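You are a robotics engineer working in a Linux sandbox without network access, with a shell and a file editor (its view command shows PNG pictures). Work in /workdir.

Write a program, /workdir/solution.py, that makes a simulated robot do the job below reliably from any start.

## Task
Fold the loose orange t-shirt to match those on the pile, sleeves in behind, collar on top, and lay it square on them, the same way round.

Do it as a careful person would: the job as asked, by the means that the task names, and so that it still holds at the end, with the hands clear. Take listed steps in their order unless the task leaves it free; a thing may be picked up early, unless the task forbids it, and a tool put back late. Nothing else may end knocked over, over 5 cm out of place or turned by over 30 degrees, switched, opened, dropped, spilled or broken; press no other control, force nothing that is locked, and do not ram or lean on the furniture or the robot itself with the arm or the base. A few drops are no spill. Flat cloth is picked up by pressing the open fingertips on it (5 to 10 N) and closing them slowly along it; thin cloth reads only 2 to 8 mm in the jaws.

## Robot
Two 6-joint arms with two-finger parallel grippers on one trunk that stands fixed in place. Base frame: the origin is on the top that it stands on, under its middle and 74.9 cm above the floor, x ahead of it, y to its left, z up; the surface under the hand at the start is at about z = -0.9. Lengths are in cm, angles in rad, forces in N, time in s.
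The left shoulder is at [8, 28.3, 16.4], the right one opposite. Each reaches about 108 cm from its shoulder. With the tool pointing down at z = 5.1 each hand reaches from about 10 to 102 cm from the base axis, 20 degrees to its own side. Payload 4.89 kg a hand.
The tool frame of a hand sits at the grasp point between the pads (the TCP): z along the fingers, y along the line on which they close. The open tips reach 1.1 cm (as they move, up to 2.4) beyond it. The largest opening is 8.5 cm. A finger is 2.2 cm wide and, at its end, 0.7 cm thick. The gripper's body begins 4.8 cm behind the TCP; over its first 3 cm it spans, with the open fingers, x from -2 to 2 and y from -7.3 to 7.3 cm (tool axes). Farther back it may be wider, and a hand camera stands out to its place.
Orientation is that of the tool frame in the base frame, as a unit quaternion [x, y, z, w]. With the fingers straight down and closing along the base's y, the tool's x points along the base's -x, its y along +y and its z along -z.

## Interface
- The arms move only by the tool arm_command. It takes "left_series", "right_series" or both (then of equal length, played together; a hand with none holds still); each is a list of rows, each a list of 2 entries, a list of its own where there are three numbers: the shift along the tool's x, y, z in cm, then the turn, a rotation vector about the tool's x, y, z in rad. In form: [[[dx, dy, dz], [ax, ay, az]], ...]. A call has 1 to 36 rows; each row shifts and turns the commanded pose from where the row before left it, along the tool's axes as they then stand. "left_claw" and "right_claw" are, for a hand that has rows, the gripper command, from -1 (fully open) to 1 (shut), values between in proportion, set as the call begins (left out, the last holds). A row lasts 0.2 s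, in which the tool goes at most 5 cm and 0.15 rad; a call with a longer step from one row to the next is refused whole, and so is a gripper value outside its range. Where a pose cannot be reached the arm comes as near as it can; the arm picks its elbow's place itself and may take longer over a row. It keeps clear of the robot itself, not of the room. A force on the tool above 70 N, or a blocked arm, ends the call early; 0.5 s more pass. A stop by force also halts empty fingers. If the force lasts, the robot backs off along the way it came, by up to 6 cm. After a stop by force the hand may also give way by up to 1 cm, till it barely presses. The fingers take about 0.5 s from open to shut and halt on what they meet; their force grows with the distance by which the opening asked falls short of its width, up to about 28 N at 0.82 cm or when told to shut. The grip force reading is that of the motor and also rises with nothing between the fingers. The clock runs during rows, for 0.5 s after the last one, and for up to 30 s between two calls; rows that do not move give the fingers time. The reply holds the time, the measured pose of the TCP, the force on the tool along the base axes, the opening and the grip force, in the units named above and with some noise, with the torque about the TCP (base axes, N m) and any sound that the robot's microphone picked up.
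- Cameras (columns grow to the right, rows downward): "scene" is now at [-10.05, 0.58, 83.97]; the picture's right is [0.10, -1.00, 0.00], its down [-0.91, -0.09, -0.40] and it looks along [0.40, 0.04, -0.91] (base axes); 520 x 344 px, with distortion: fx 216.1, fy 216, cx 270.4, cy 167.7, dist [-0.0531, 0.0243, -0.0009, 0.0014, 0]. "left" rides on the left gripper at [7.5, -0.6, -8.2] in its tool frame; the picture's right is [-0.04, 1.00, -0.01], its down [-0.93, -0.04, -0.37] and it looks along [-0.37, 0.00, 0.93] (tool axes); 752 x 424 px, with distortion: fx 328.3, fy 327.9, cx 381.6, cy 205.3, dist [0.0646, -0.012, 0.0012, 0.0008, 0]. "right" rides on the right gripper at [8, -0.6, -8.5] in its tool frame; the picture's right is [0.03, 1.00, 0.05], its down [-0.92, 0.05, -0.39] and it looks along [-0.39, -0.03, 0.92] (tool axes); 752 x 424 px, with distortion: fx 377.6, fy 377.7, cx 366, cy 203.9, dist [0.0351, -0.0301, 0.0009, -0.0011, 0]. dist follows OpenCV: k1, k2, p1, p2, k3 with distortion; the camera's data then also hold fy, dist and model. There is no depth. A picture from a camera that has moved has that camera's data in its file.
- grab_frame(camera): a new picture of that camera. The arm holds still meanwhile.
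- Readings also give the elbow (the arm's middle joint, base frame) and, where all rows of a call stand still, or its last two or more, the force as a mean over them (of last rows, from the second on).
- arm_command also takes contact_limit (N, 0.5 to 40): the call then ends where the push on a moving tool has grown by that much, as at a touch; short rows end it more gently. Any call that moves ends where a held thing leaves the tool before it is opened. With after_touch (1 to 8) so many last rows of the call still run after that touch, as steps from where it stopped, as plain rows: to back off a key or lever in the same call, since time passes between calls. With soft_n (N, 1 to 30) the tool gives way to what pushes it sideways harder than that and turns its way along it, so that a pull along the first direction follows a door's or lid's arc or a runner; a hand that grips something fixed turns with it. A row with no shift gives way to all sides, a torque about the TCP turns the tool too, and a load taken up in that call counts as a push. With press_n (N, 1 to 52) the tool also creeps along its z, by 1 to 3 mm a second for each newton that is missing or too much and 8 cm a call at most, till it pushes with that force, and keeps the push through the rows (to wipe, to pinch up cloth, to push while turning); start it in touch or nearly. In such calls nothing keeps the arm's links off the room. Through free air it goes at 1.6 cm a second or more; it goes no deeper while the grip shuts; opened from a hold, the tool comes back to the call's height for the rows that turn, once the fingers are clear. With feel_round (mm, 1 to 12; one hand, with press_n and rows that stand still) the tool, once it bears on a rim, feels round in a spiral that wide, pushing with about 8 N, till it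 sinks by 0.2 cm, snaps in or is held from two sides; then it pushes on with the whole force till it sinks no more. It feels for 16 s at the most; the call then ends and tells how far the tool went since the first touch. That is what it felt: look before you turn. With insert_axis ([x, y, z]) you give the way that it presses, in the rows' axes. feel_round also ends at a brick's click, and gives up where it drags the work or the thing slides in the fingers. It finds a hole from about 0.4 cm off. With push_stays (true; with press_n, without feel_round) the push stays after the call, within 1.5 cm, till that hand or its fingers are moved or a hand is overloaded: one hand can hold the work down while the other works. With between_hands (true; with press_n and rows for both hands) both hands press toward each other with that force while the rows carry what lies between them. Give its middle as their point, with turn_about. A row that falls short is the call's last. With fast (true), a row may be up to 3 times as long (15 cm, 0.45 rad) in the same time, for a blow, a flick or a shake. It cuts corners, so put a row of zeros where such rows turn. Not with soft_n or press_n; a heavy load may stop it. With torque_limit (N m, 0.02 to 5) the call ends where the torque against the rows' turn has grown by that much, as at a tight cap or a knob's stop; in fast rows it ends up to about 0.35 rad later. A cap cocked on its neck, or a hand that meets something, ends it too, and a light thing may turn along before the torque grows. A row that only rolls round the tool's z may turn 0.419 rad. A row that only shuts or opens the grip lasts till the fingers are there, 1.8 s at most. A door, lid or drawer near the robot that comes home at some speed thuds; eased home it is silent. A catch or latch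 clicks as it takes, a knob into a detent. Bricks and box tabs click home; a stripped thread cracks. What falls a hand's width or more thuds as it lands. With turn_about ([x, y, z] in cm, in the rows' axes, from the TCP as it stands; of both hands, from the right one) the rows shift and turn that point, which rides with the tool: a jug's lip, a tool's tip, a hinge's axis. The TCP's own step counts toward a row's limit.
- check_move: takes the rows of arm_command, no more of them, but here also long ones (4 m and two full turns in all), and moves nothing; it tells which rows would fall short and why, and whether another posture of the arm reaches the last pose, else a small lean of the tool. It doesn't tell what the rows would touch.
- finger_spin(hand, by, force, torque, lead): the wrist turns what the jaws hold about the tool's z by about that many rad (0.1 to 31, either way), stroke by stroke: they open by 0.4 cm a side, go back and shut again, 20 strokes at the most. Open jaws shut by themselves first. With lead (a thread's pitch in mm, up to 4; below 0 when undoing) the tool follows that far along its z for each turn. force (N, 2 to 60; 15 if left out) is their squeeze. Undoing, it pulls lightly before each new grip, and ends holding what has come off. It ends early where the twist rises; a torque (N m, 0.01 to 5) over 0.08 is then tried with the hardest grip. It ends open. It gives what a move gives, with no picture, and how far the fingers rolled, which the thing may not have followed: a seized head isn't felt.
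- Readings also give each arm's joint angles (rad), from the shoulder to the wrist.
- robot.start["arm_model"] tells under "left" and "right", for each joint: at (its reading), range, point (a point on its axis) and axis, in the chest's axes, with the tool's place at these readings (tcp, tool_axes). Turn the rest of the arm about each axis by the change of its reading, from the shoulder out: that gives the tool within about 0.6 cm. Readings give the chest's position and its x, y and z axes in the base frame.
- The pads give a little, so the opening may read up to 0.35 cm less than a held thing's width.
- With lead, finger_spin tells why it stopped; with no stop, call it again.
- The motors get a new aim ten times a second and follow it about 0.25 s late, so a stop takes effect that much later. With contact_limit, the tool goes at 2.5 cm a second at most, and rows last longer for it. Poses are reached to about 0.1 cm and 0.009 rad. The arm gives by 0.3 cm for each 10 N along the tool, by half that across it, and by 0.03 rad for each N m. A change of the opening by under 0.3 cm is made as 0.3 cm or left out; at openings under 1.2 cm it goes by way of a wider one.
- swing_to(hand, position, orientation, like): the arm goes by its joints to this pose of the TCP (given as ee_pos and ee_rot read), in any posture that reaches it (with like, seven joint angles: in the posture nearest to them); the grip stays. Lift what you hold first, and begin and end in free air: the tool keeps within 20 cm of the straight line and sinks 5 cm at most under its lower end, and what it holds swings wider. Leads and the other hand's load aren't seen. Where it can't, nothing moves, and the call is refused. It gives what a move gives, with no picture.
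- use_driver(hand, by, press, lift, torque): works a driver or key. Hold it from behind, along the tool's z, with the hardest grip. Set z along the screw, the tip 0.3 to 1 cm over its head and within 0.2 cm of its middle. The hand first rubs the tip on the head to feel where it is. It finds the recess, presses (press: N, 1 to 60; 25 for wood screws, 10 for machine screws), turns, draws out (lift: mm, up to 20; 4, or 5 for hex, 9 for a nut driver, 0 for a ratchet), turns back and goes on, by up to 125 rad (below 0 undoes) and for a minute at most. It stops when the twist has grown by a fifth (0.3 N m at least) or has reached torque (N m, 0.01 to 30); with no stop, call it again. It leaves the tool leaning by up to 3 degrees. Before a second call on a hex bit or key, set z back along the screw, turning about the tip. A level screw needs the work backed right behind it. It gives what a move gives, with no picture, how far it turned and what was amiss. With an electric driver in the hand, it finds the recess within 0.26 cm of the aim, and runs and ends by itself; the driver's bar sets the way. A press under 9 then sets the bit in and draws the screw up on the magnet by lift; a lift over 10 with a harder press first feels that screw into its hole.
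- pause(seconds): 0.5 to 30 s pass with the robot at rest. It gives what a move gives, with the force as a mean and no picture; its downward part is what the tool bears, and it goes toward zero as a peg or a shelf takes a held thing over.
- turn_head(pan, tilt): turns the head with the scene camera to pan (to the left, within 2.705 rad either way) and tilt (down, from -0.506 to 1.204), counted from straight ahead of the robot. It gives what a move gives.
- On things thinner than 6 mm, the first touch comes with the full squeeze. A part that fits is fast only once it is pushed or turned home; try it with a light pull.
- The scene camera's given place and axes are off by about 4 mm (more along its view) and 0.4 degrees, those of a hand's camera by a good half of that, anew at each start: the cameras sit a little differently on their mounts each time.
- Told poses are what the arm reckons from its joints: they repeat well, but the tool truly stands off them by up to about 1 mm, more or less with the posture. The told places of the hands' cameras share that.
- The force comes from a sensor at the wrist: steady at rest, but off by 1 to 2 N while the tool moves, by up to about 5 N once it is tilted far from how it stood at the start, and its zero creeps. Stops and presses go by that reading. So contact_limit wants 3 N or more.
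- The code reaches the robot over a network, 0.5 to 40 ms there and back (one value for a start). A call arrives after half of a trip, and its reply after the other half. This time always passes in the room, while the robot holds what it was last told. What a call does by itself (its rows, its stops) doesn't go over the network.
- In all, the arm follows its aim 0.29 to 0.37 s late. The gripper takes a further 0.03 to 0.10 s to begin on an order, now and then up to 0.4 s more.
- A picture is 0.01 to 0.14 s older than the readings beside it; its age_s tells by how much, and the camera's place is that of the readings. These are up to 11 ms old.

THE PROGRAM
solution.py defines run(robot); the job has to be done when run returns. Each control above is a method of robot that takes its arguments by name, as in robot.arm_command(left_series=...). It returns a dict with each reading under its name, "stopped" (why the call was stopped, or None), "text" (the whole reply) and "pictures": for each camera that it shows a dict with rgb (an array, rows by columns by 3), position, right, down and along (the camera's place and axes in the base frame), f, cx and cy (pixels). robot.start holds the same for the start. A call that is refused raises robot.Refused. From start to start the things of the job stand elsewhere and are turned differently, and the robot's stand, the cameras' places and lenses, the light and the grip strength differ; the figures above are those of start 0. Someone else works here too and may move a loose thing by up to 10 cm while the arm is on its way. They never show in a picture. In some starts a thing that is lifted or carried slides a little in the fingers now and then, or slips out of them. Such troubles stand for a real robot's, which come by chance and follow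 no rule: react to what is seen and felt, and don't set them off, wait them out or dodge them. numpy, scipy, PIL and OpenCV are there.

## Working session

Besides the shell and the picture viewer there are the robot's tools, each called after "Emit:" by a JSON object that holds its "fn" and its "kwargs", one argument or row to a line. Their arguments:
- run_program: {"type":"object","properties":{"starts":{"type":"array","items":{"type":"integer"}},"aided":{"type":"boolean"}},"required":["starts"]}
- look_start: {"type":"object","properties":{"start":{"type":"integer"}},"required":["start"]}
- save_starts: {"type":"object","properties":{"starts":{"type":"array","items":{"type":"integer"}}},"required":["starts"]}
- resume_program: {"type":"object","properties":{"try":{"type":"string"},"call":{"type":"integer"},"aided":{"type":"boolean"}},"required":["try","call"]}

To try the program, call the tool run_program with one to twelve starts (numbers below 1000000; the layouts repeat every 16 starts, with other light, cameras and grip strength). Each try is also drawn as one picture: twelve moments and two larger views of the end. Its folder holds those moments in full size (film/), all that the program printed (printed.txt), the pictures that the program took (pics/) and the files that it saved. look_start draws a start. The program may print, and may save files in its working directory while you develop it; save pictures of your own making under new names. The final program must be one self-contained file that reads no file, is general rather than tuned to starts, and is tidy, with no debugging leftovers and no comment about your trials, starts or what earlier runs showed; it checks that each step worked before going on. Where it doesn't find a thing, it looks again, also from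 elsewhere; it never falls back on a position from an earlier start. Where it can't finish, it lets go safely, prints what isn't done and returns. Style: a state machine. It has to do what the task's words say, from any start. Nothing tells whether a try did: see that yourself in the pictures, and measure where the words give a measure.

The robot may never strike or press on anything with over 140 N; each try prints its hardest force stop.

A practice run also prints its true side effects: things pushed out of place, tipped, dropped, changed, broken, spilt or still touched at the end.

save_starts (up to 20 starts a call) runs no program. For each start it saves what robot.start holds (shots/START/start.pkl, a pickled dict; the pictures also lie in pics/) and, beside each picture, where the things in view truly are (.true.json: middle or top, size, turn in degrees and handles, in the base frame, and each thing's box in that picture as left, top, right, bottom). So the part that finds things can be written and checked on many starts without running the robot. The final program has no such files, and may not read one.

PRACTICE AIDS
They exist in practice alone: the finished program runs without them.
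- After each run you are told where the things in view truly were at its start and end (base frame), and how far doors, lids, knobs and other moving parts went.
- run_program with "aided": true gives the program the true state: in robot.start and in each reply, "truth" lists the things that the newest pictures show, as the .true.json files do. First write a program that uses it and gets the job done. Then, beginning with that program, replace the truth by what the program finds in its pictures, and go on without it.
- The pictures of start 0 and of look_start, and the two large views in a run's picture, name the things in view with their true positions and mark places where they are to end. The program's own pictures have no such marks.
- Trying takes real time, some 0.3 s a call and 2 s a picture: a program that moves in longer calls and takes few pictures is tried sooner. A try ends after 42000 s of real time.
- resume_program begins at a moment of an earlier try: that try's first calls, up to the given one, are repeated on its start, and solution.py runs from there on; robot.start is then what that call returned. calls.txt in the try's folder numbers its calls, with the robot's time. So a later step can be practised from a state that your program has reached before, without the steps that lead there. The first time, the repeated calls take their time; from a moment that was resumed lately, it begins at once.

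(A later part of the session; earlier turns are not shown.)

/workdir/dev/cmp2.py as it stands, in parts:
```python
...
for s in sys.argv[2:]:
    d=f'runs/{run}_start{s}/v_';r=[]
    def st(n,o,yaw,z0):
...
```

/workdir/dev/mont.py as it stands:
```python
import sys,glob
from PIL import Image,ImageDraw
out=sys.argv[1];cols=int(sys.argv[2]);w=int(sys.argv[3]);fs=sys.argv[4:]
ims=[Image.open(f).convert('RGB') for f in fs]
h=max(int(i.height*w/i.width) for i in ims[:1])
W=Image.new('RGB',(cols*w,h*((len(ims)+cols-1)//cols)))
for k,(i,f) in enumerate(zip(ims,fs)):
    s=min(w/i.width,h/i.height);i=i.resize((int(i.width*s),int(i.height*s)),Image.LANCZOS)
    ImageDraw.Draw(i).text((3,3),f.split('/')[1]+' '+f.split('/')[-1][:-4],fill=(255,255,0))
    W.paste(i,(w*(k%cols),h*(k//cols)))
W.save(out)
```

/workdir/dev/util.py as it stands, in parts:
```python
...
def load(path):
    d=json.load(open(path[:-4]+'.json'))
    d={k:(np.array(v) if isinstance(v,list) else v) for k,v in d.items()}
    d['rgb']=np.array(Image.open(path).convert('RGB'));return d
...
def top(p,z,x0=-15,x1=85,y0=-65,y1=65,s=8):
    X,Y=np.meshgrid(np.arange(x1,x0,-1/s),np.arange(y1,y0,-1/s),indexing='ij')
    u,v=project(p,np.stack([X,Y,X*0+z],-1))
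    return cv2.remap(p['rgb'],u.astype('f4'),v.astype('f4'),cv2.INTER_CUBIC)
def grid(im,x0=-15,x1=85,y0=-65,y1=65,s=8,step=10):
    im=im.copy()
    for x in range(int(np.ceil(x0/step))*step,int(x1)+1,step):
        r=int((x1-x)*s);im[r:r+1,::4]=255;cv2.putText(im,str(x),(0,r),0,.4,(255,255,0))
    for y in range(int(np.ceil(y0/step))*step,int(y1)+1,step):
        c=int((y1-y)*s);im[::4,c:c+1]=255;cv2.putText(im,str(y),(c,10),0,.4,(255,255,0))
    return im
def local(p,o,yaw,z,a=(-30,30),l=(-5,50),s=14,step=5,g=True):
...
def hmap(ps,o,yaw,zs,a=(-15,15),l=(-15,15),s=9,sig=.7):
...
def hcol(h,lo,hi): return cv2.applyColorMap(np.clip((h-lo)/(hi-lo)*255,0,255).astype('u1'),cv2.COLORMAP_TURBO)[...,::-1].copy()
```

View /workdir/pics/m1.png

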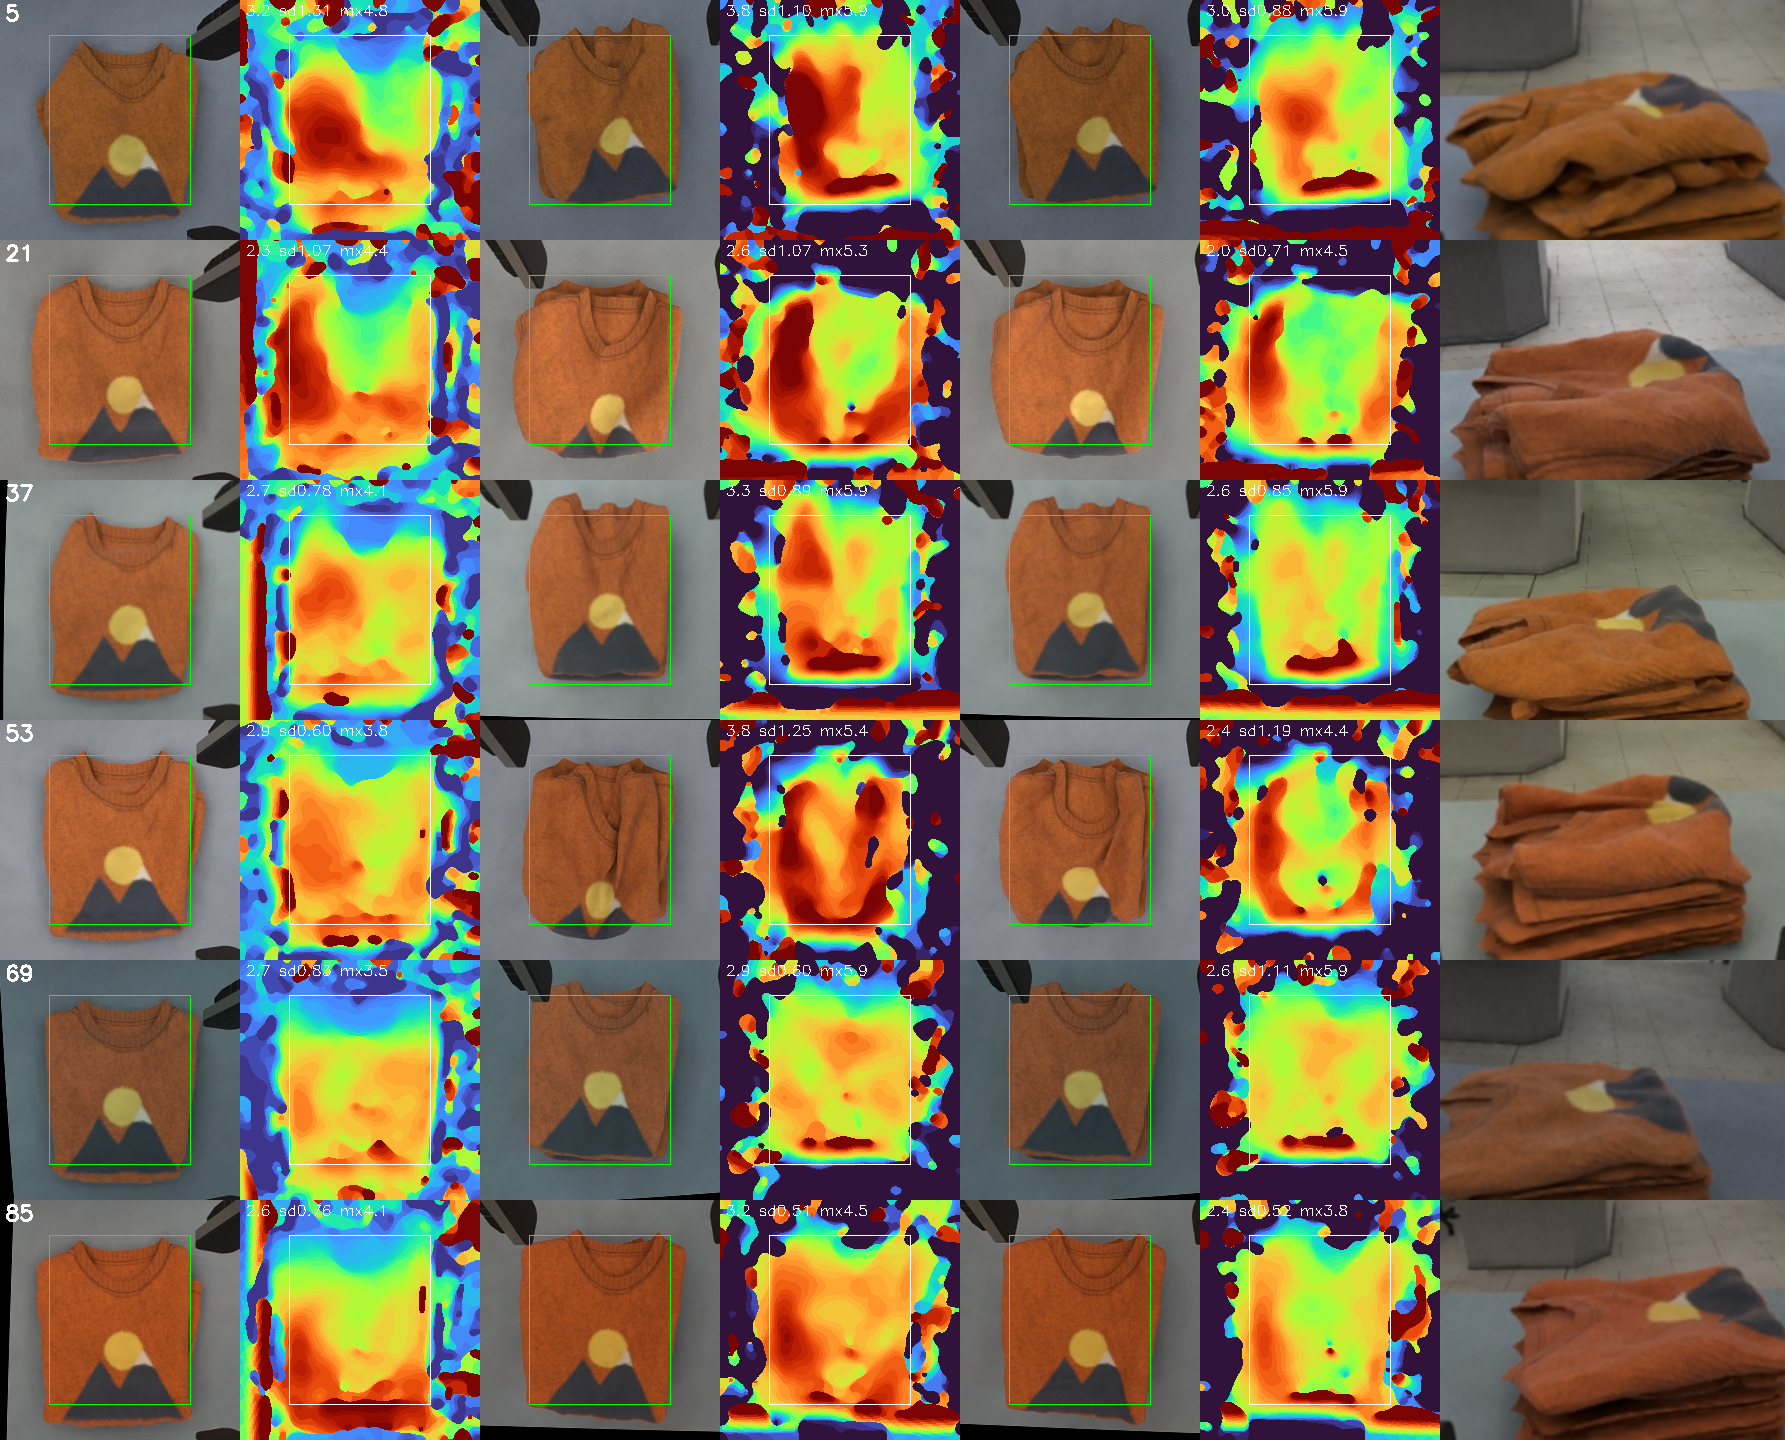

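View /workdir/pics/m.png

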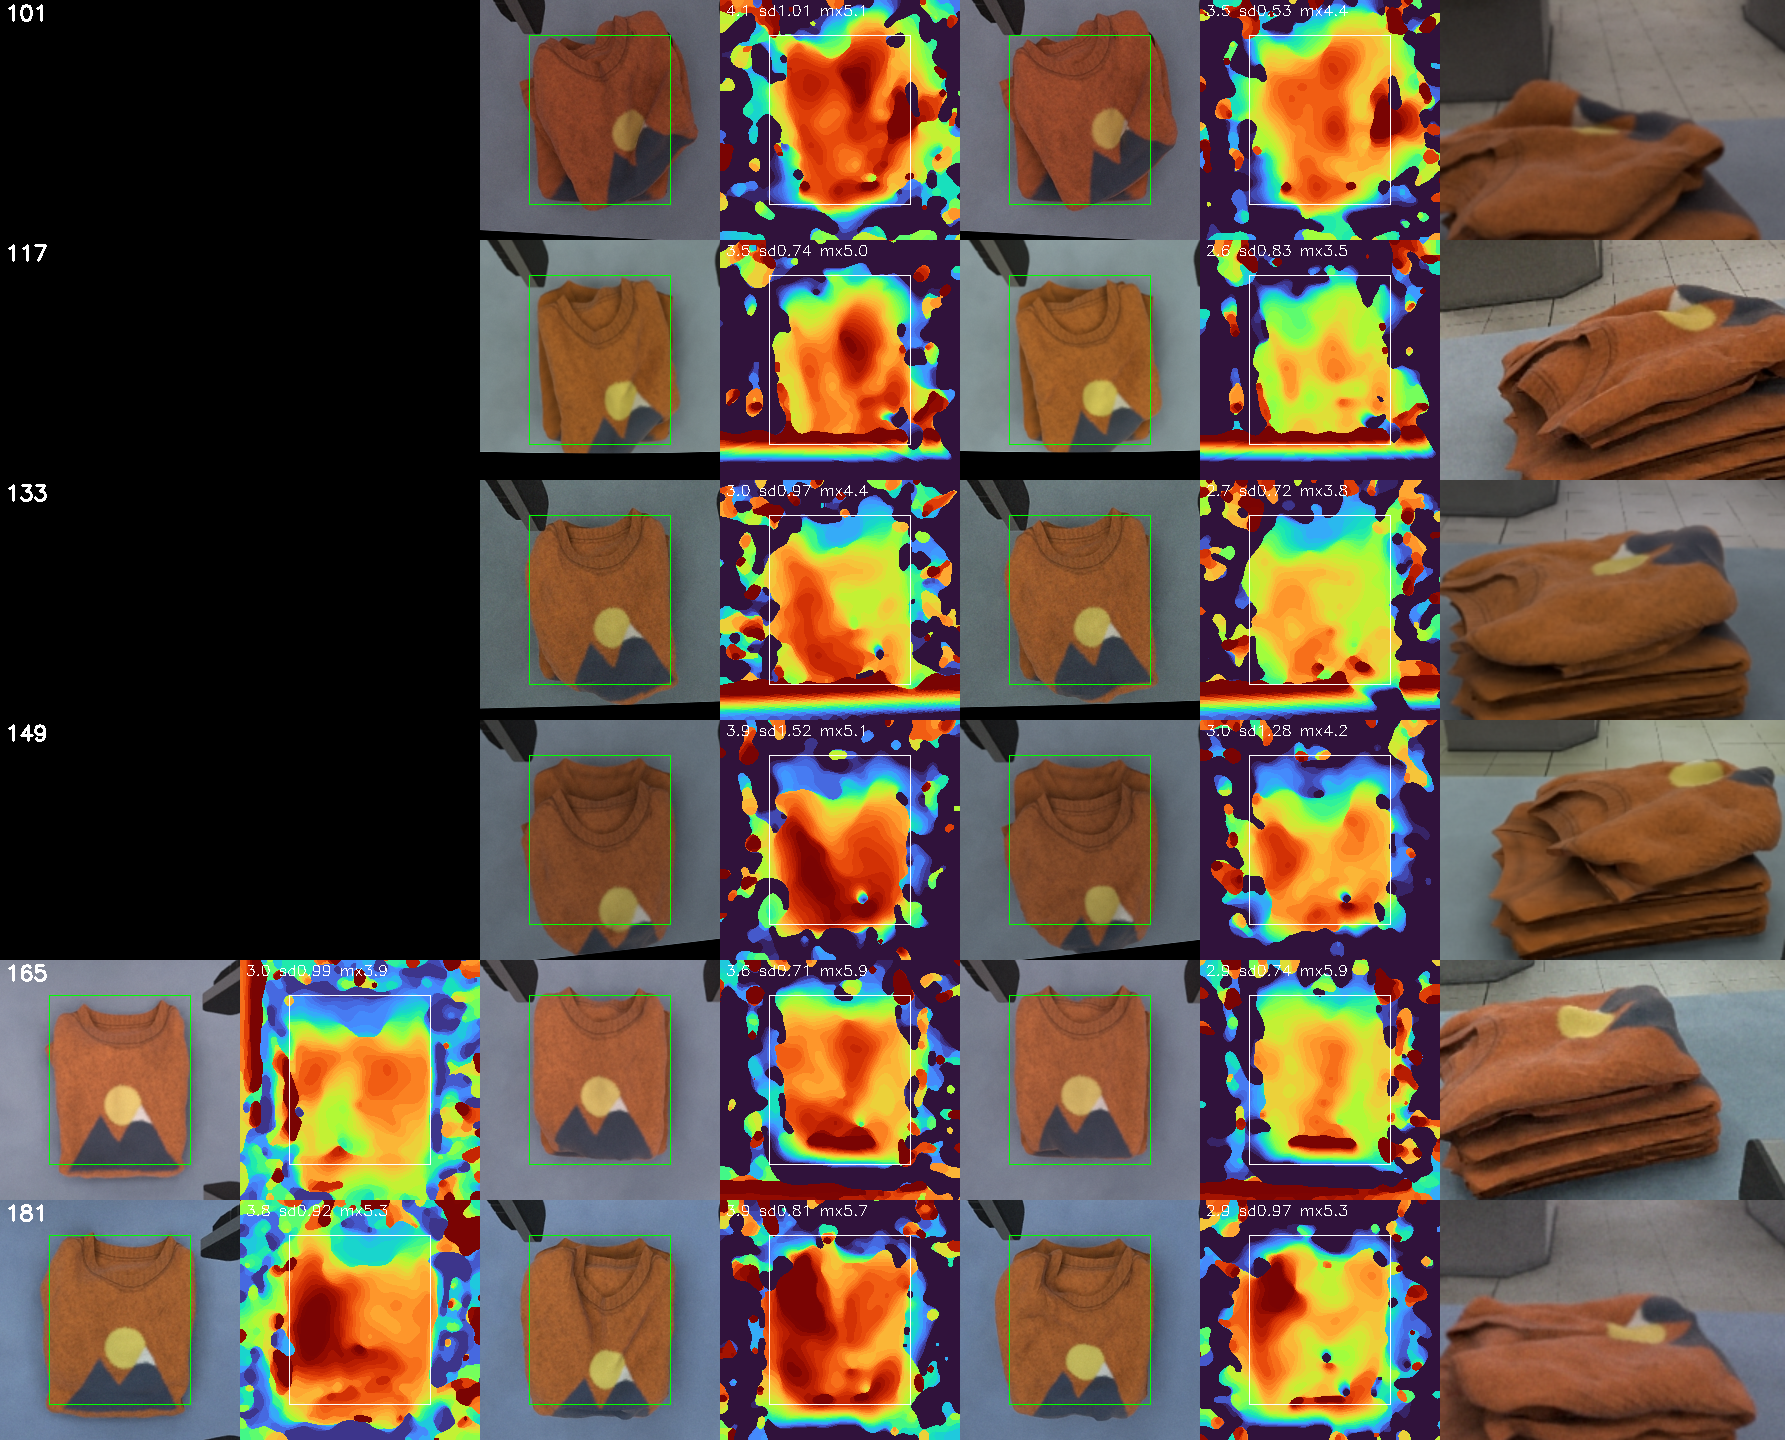

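```bash
cd /workdir && cat > dev/cmp3.py <<'EOF'
import sys,os;sys.path.insert(0,'dev')
from util import *
run=sys.argv[1];cols=[];S=7
for s in sys.argv[2:]:
    d=f'runs/{run}_start{s}/v_'
    ps=[load(d+'strip'+j+'.png') for j in '01']
    h,c,im=hmap(ps,(46,0),np.pi/2,np.arange(-1.5,4,.15),(-11,11),(-24,25),S)
    im=local(ps[0],(46,0),np.pi/2,0,(-11,11),(-24,25),S,g=False);hc=hcol(h,-1.8,4.2)
    for x in (im,hc): 
        for a in (-8,8): x[::3,(11+a)*S]=255
    cv2.putText(im,s,(5,20),0,.7,(255,255,255),2);cols.append(np.vstack([im,hc]))
Image.fromarray(np.hstack(cols)).save('pics/m.png')
EOF
python3 dev/cmp3.py 011 5 21 37 53 69 85 101 117 133 149 165 181; python3 dev/mont.py pics/m1.png 4 470 runs/011_start{69,85,165}/v_{pinch,hang,hang3,laid}.png; for s in 69 85 165 181; do grep -E "tight|clamp|SHORT" runs/011_start$s/log.txt | cut -c1-200; done
```

```text
[164s t=12.0] tight  | l [60.76, 6.34, 2.24] e0.2 F[-0.8, 0.0, 0.1] w0.44 g24.8 | r [25.14, -7.44, 2.26] e0.3 F[-0.6, 0.3, 0.0] w0.63 g3.4
[493s t=48.5] tight  | l [52.7, 0.28, 2.42] e0.3 F[0.9, 0.4, 0.6] w0.76 g8.4 | r [40.58, 0.23, 2.6] e0.3 F[-0.3, 0.1, -0.1] w0.76 g16.6
[818s t=84.7] tight  | l [63.09, 25.01, 14.67] e0.3 F[3.0, 3.0, -1.7] w8.53 g0.0 | r [46.72, -7.93, 2.71] e0.1 F[0.0, -0.7, 2.4] w0.92 g24.5
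SHORT , tilt: [0.236, 1.014] [0.398, 0.846, 0.0, 1.813, 4.143, 0.506, 3.058] [-0.885, -0.093, 0.0, 2.782, 3.028, 0.829, 0.471]
SHORT , tilt: [0.236, 1.014] [0.398, 0.846, 0.0, 1.813, 4.145, 0.506, 3.058] [-0.888, -0.094, 0.0, 2.779, 3.014, 0.824, 0.469]
SHORT , tilt: [0.236, 1.014] [0.398, 0.846, 0.0, 1.813, 4.145, 0.506, 3.058] [-0.888, -0.094, 0.0, 2.779, 3.014, 0.824, 0.469]
[158s t=11.7] tight  | l [60.72, 6.37, 2.19] e0.3 F[-0.3, -0.2, -0.5] w0.48 g3.7 | r [25.22, -7.41, 2.19] e0.3 F[-0.2, -0.2, 1.0] w0.37 g34.1
[528s t=48.1] tight  | l [51.98, 0.63, 2.59] e0.3 F[-0.5, -0.9, 1.2] w0.71 g20.3 | r [39.83, 0.63, 2.52] e0.3 F[0.9, 0.6, 0.7] w0.71 g15.1
[908s t=85.8] tight  | l [62.33, 25.42, 14.61] e0.4 F[-1.1, -0.4, 1.1] w8.51 g0.0 | r [45.93, -7.6, 2.55] e0.2 F[-0.8, -1.5, 2.2] w0.85 g14.9
[169s t=11.2] tight  | l [60.78, 6.37, 2.15] e0.4 F[-0.5, 1.1, -0.8] w0.6 g13.0 | r [25.11, -7.46, 2.19] e0.3 F[0.5, -0.5, 0.3] w0.44 g37.6
[549s t=47.9] tight  | l [52.62, 0.45, 2.45] e0.3 F[-0.1, 0.5, 0.8] w0.71 g26.2 | r [40.47, 0.33, 2.55] e0.3 F[0.6, -0.8, 0.8] w0.71 g18.6
[741s t=77.5] clamp  | l [62.89, 25.1, 14.69] e0.3 F[-1.2, -0.3, 2.3] w8.49 g0.1 | r [46.49, -4.63, 3.16] e0.2 F[3.5, 1.9, 2.2] w0.87 g22.1
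SHORT , tilt: [0.241, 1.075] [0.398, 0.841, 0.0, 1.819, 4.136, 0.511, 3.054] [-0.895, -0.119, 0.0, 2.784, 3.004, 0.822, 0.464]
SHORT , tilt: [0.241, 1.075] [0.398, 0.841, 0.0, 1.819, 4.138, 0.511, 3.054] [-0.895, -0.119, 0.0, 2.784, 3.004, 0.822, 0.464]
SHORT , tilt: [0.241, 1.075] [0.398, 0.841, 0.0, 1.819, 4.138, 0.511, 3.054] [-0.895, -0.119, 0.0, 2.784, 3.004, 0.822, 0.464]
[173s t=11.9] tight  | l [60.75, 6.33, 2.28] e0.2 F[-0.7, -0.1, 0.0] w0.4 g27.8 | r [25.15, -7.39, 2.26] e0.2 F[0.2, -0.2, 0.1] w0.64 g4.6
[441s t=44.8] tight  | l [52.3, 0.57, 2.53] e0.3 F[0.8, -0.1, 0.6] w0.72 g19.3 | r [40.16, 0.39, 2.35] e0.4 F[0.8, -0.1, 1.0] w0.72 g23.1
[651s t=75.4] clamp  | l [62.5, 25.23, 14.79] e0.2 F[0.7, 1.1, 3.2] w8.52 g0.1 | r [46.2, -4.43, 2.92] e0.4 F[2.5, 3.3, 0.7] w0.96 g27.9
```

View /workdir/pics/m.png

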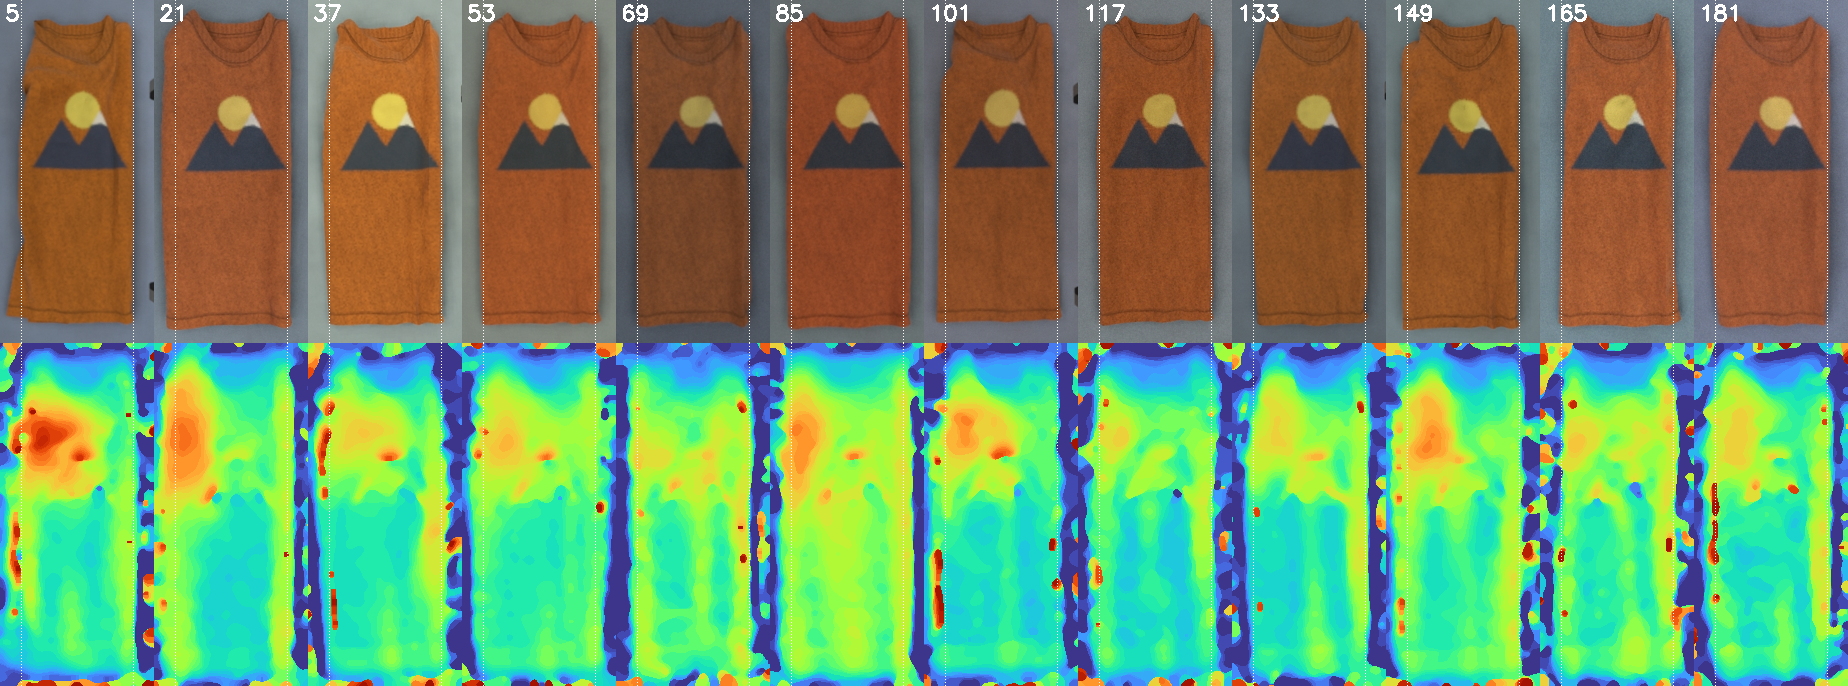

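View /workdir/pics/m1.png

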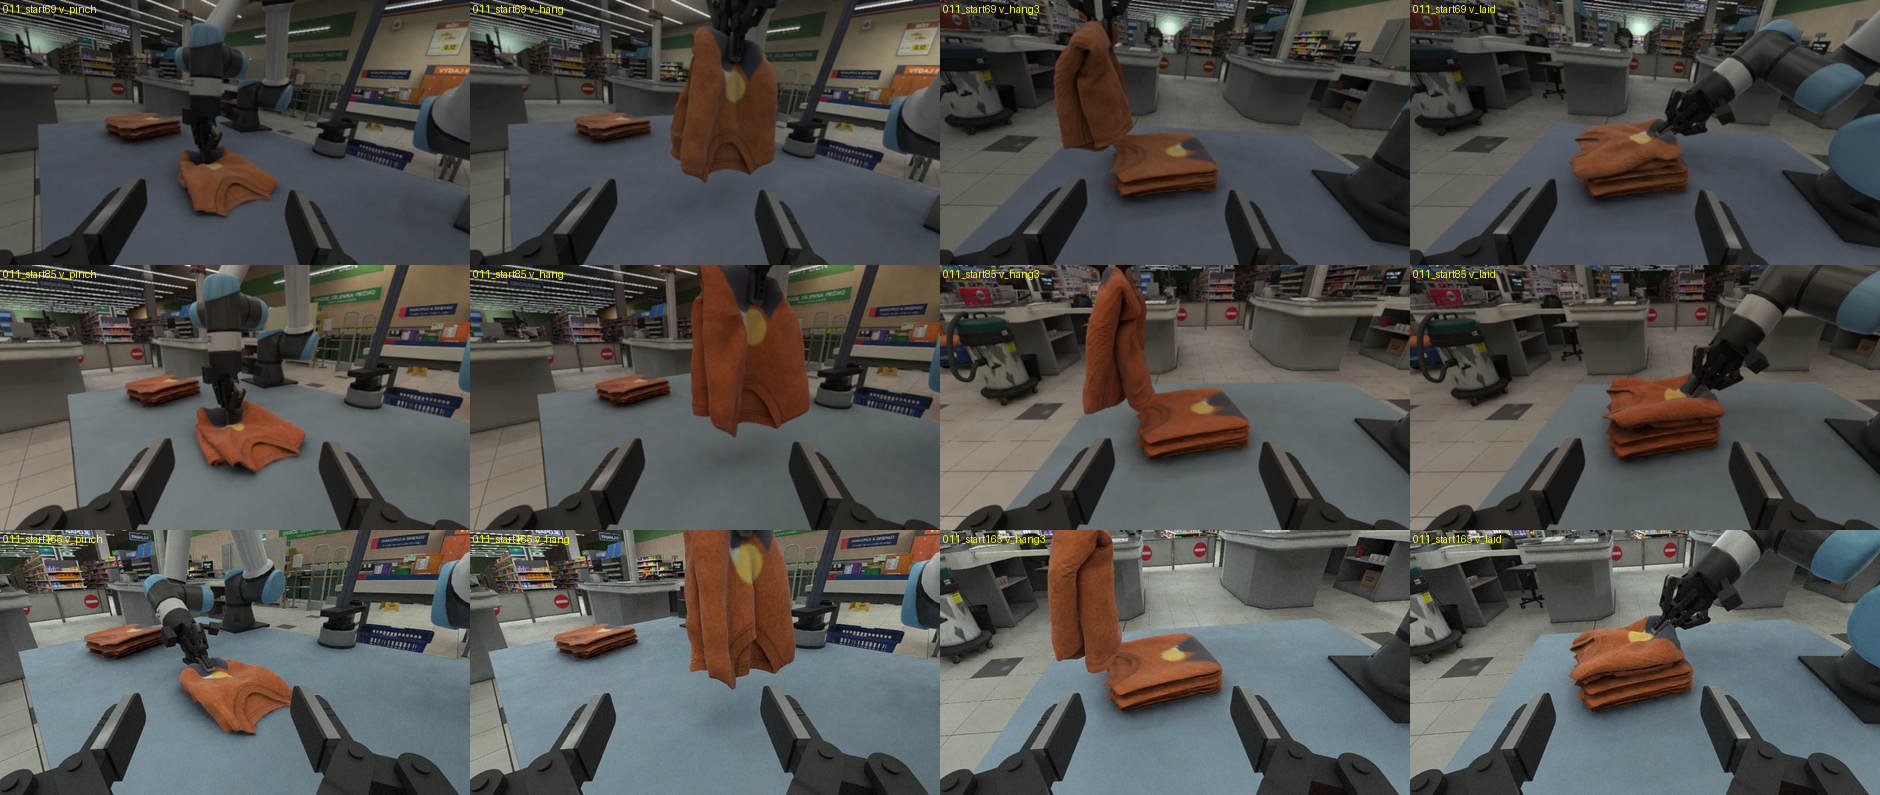

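```bash
cd /workdir && cat > dev/lay.py <<'EOF'
import sys;sys.path.insert(0,'dev')
from util import *
ims=[]
for s in range(16):
    p=load(f'shots/{s}/pics/000_scene.png');k=dict(x0=-30,x1=95,y0=-70,y1=70,s=3.2)
    im=grid(top(p,-.5,**k),step=20,**k);cv2.putText(im,str(s),(30,35),0,.9,(0,255,0),2);ims.append(im)
Image.fromarray(np.vstack([np.hstack(ims[i:i+4]) for i in range(0,16,4)])).save('pics/m.png')
EOF
python3 dev/lay.py
```

```text
(no output)
```

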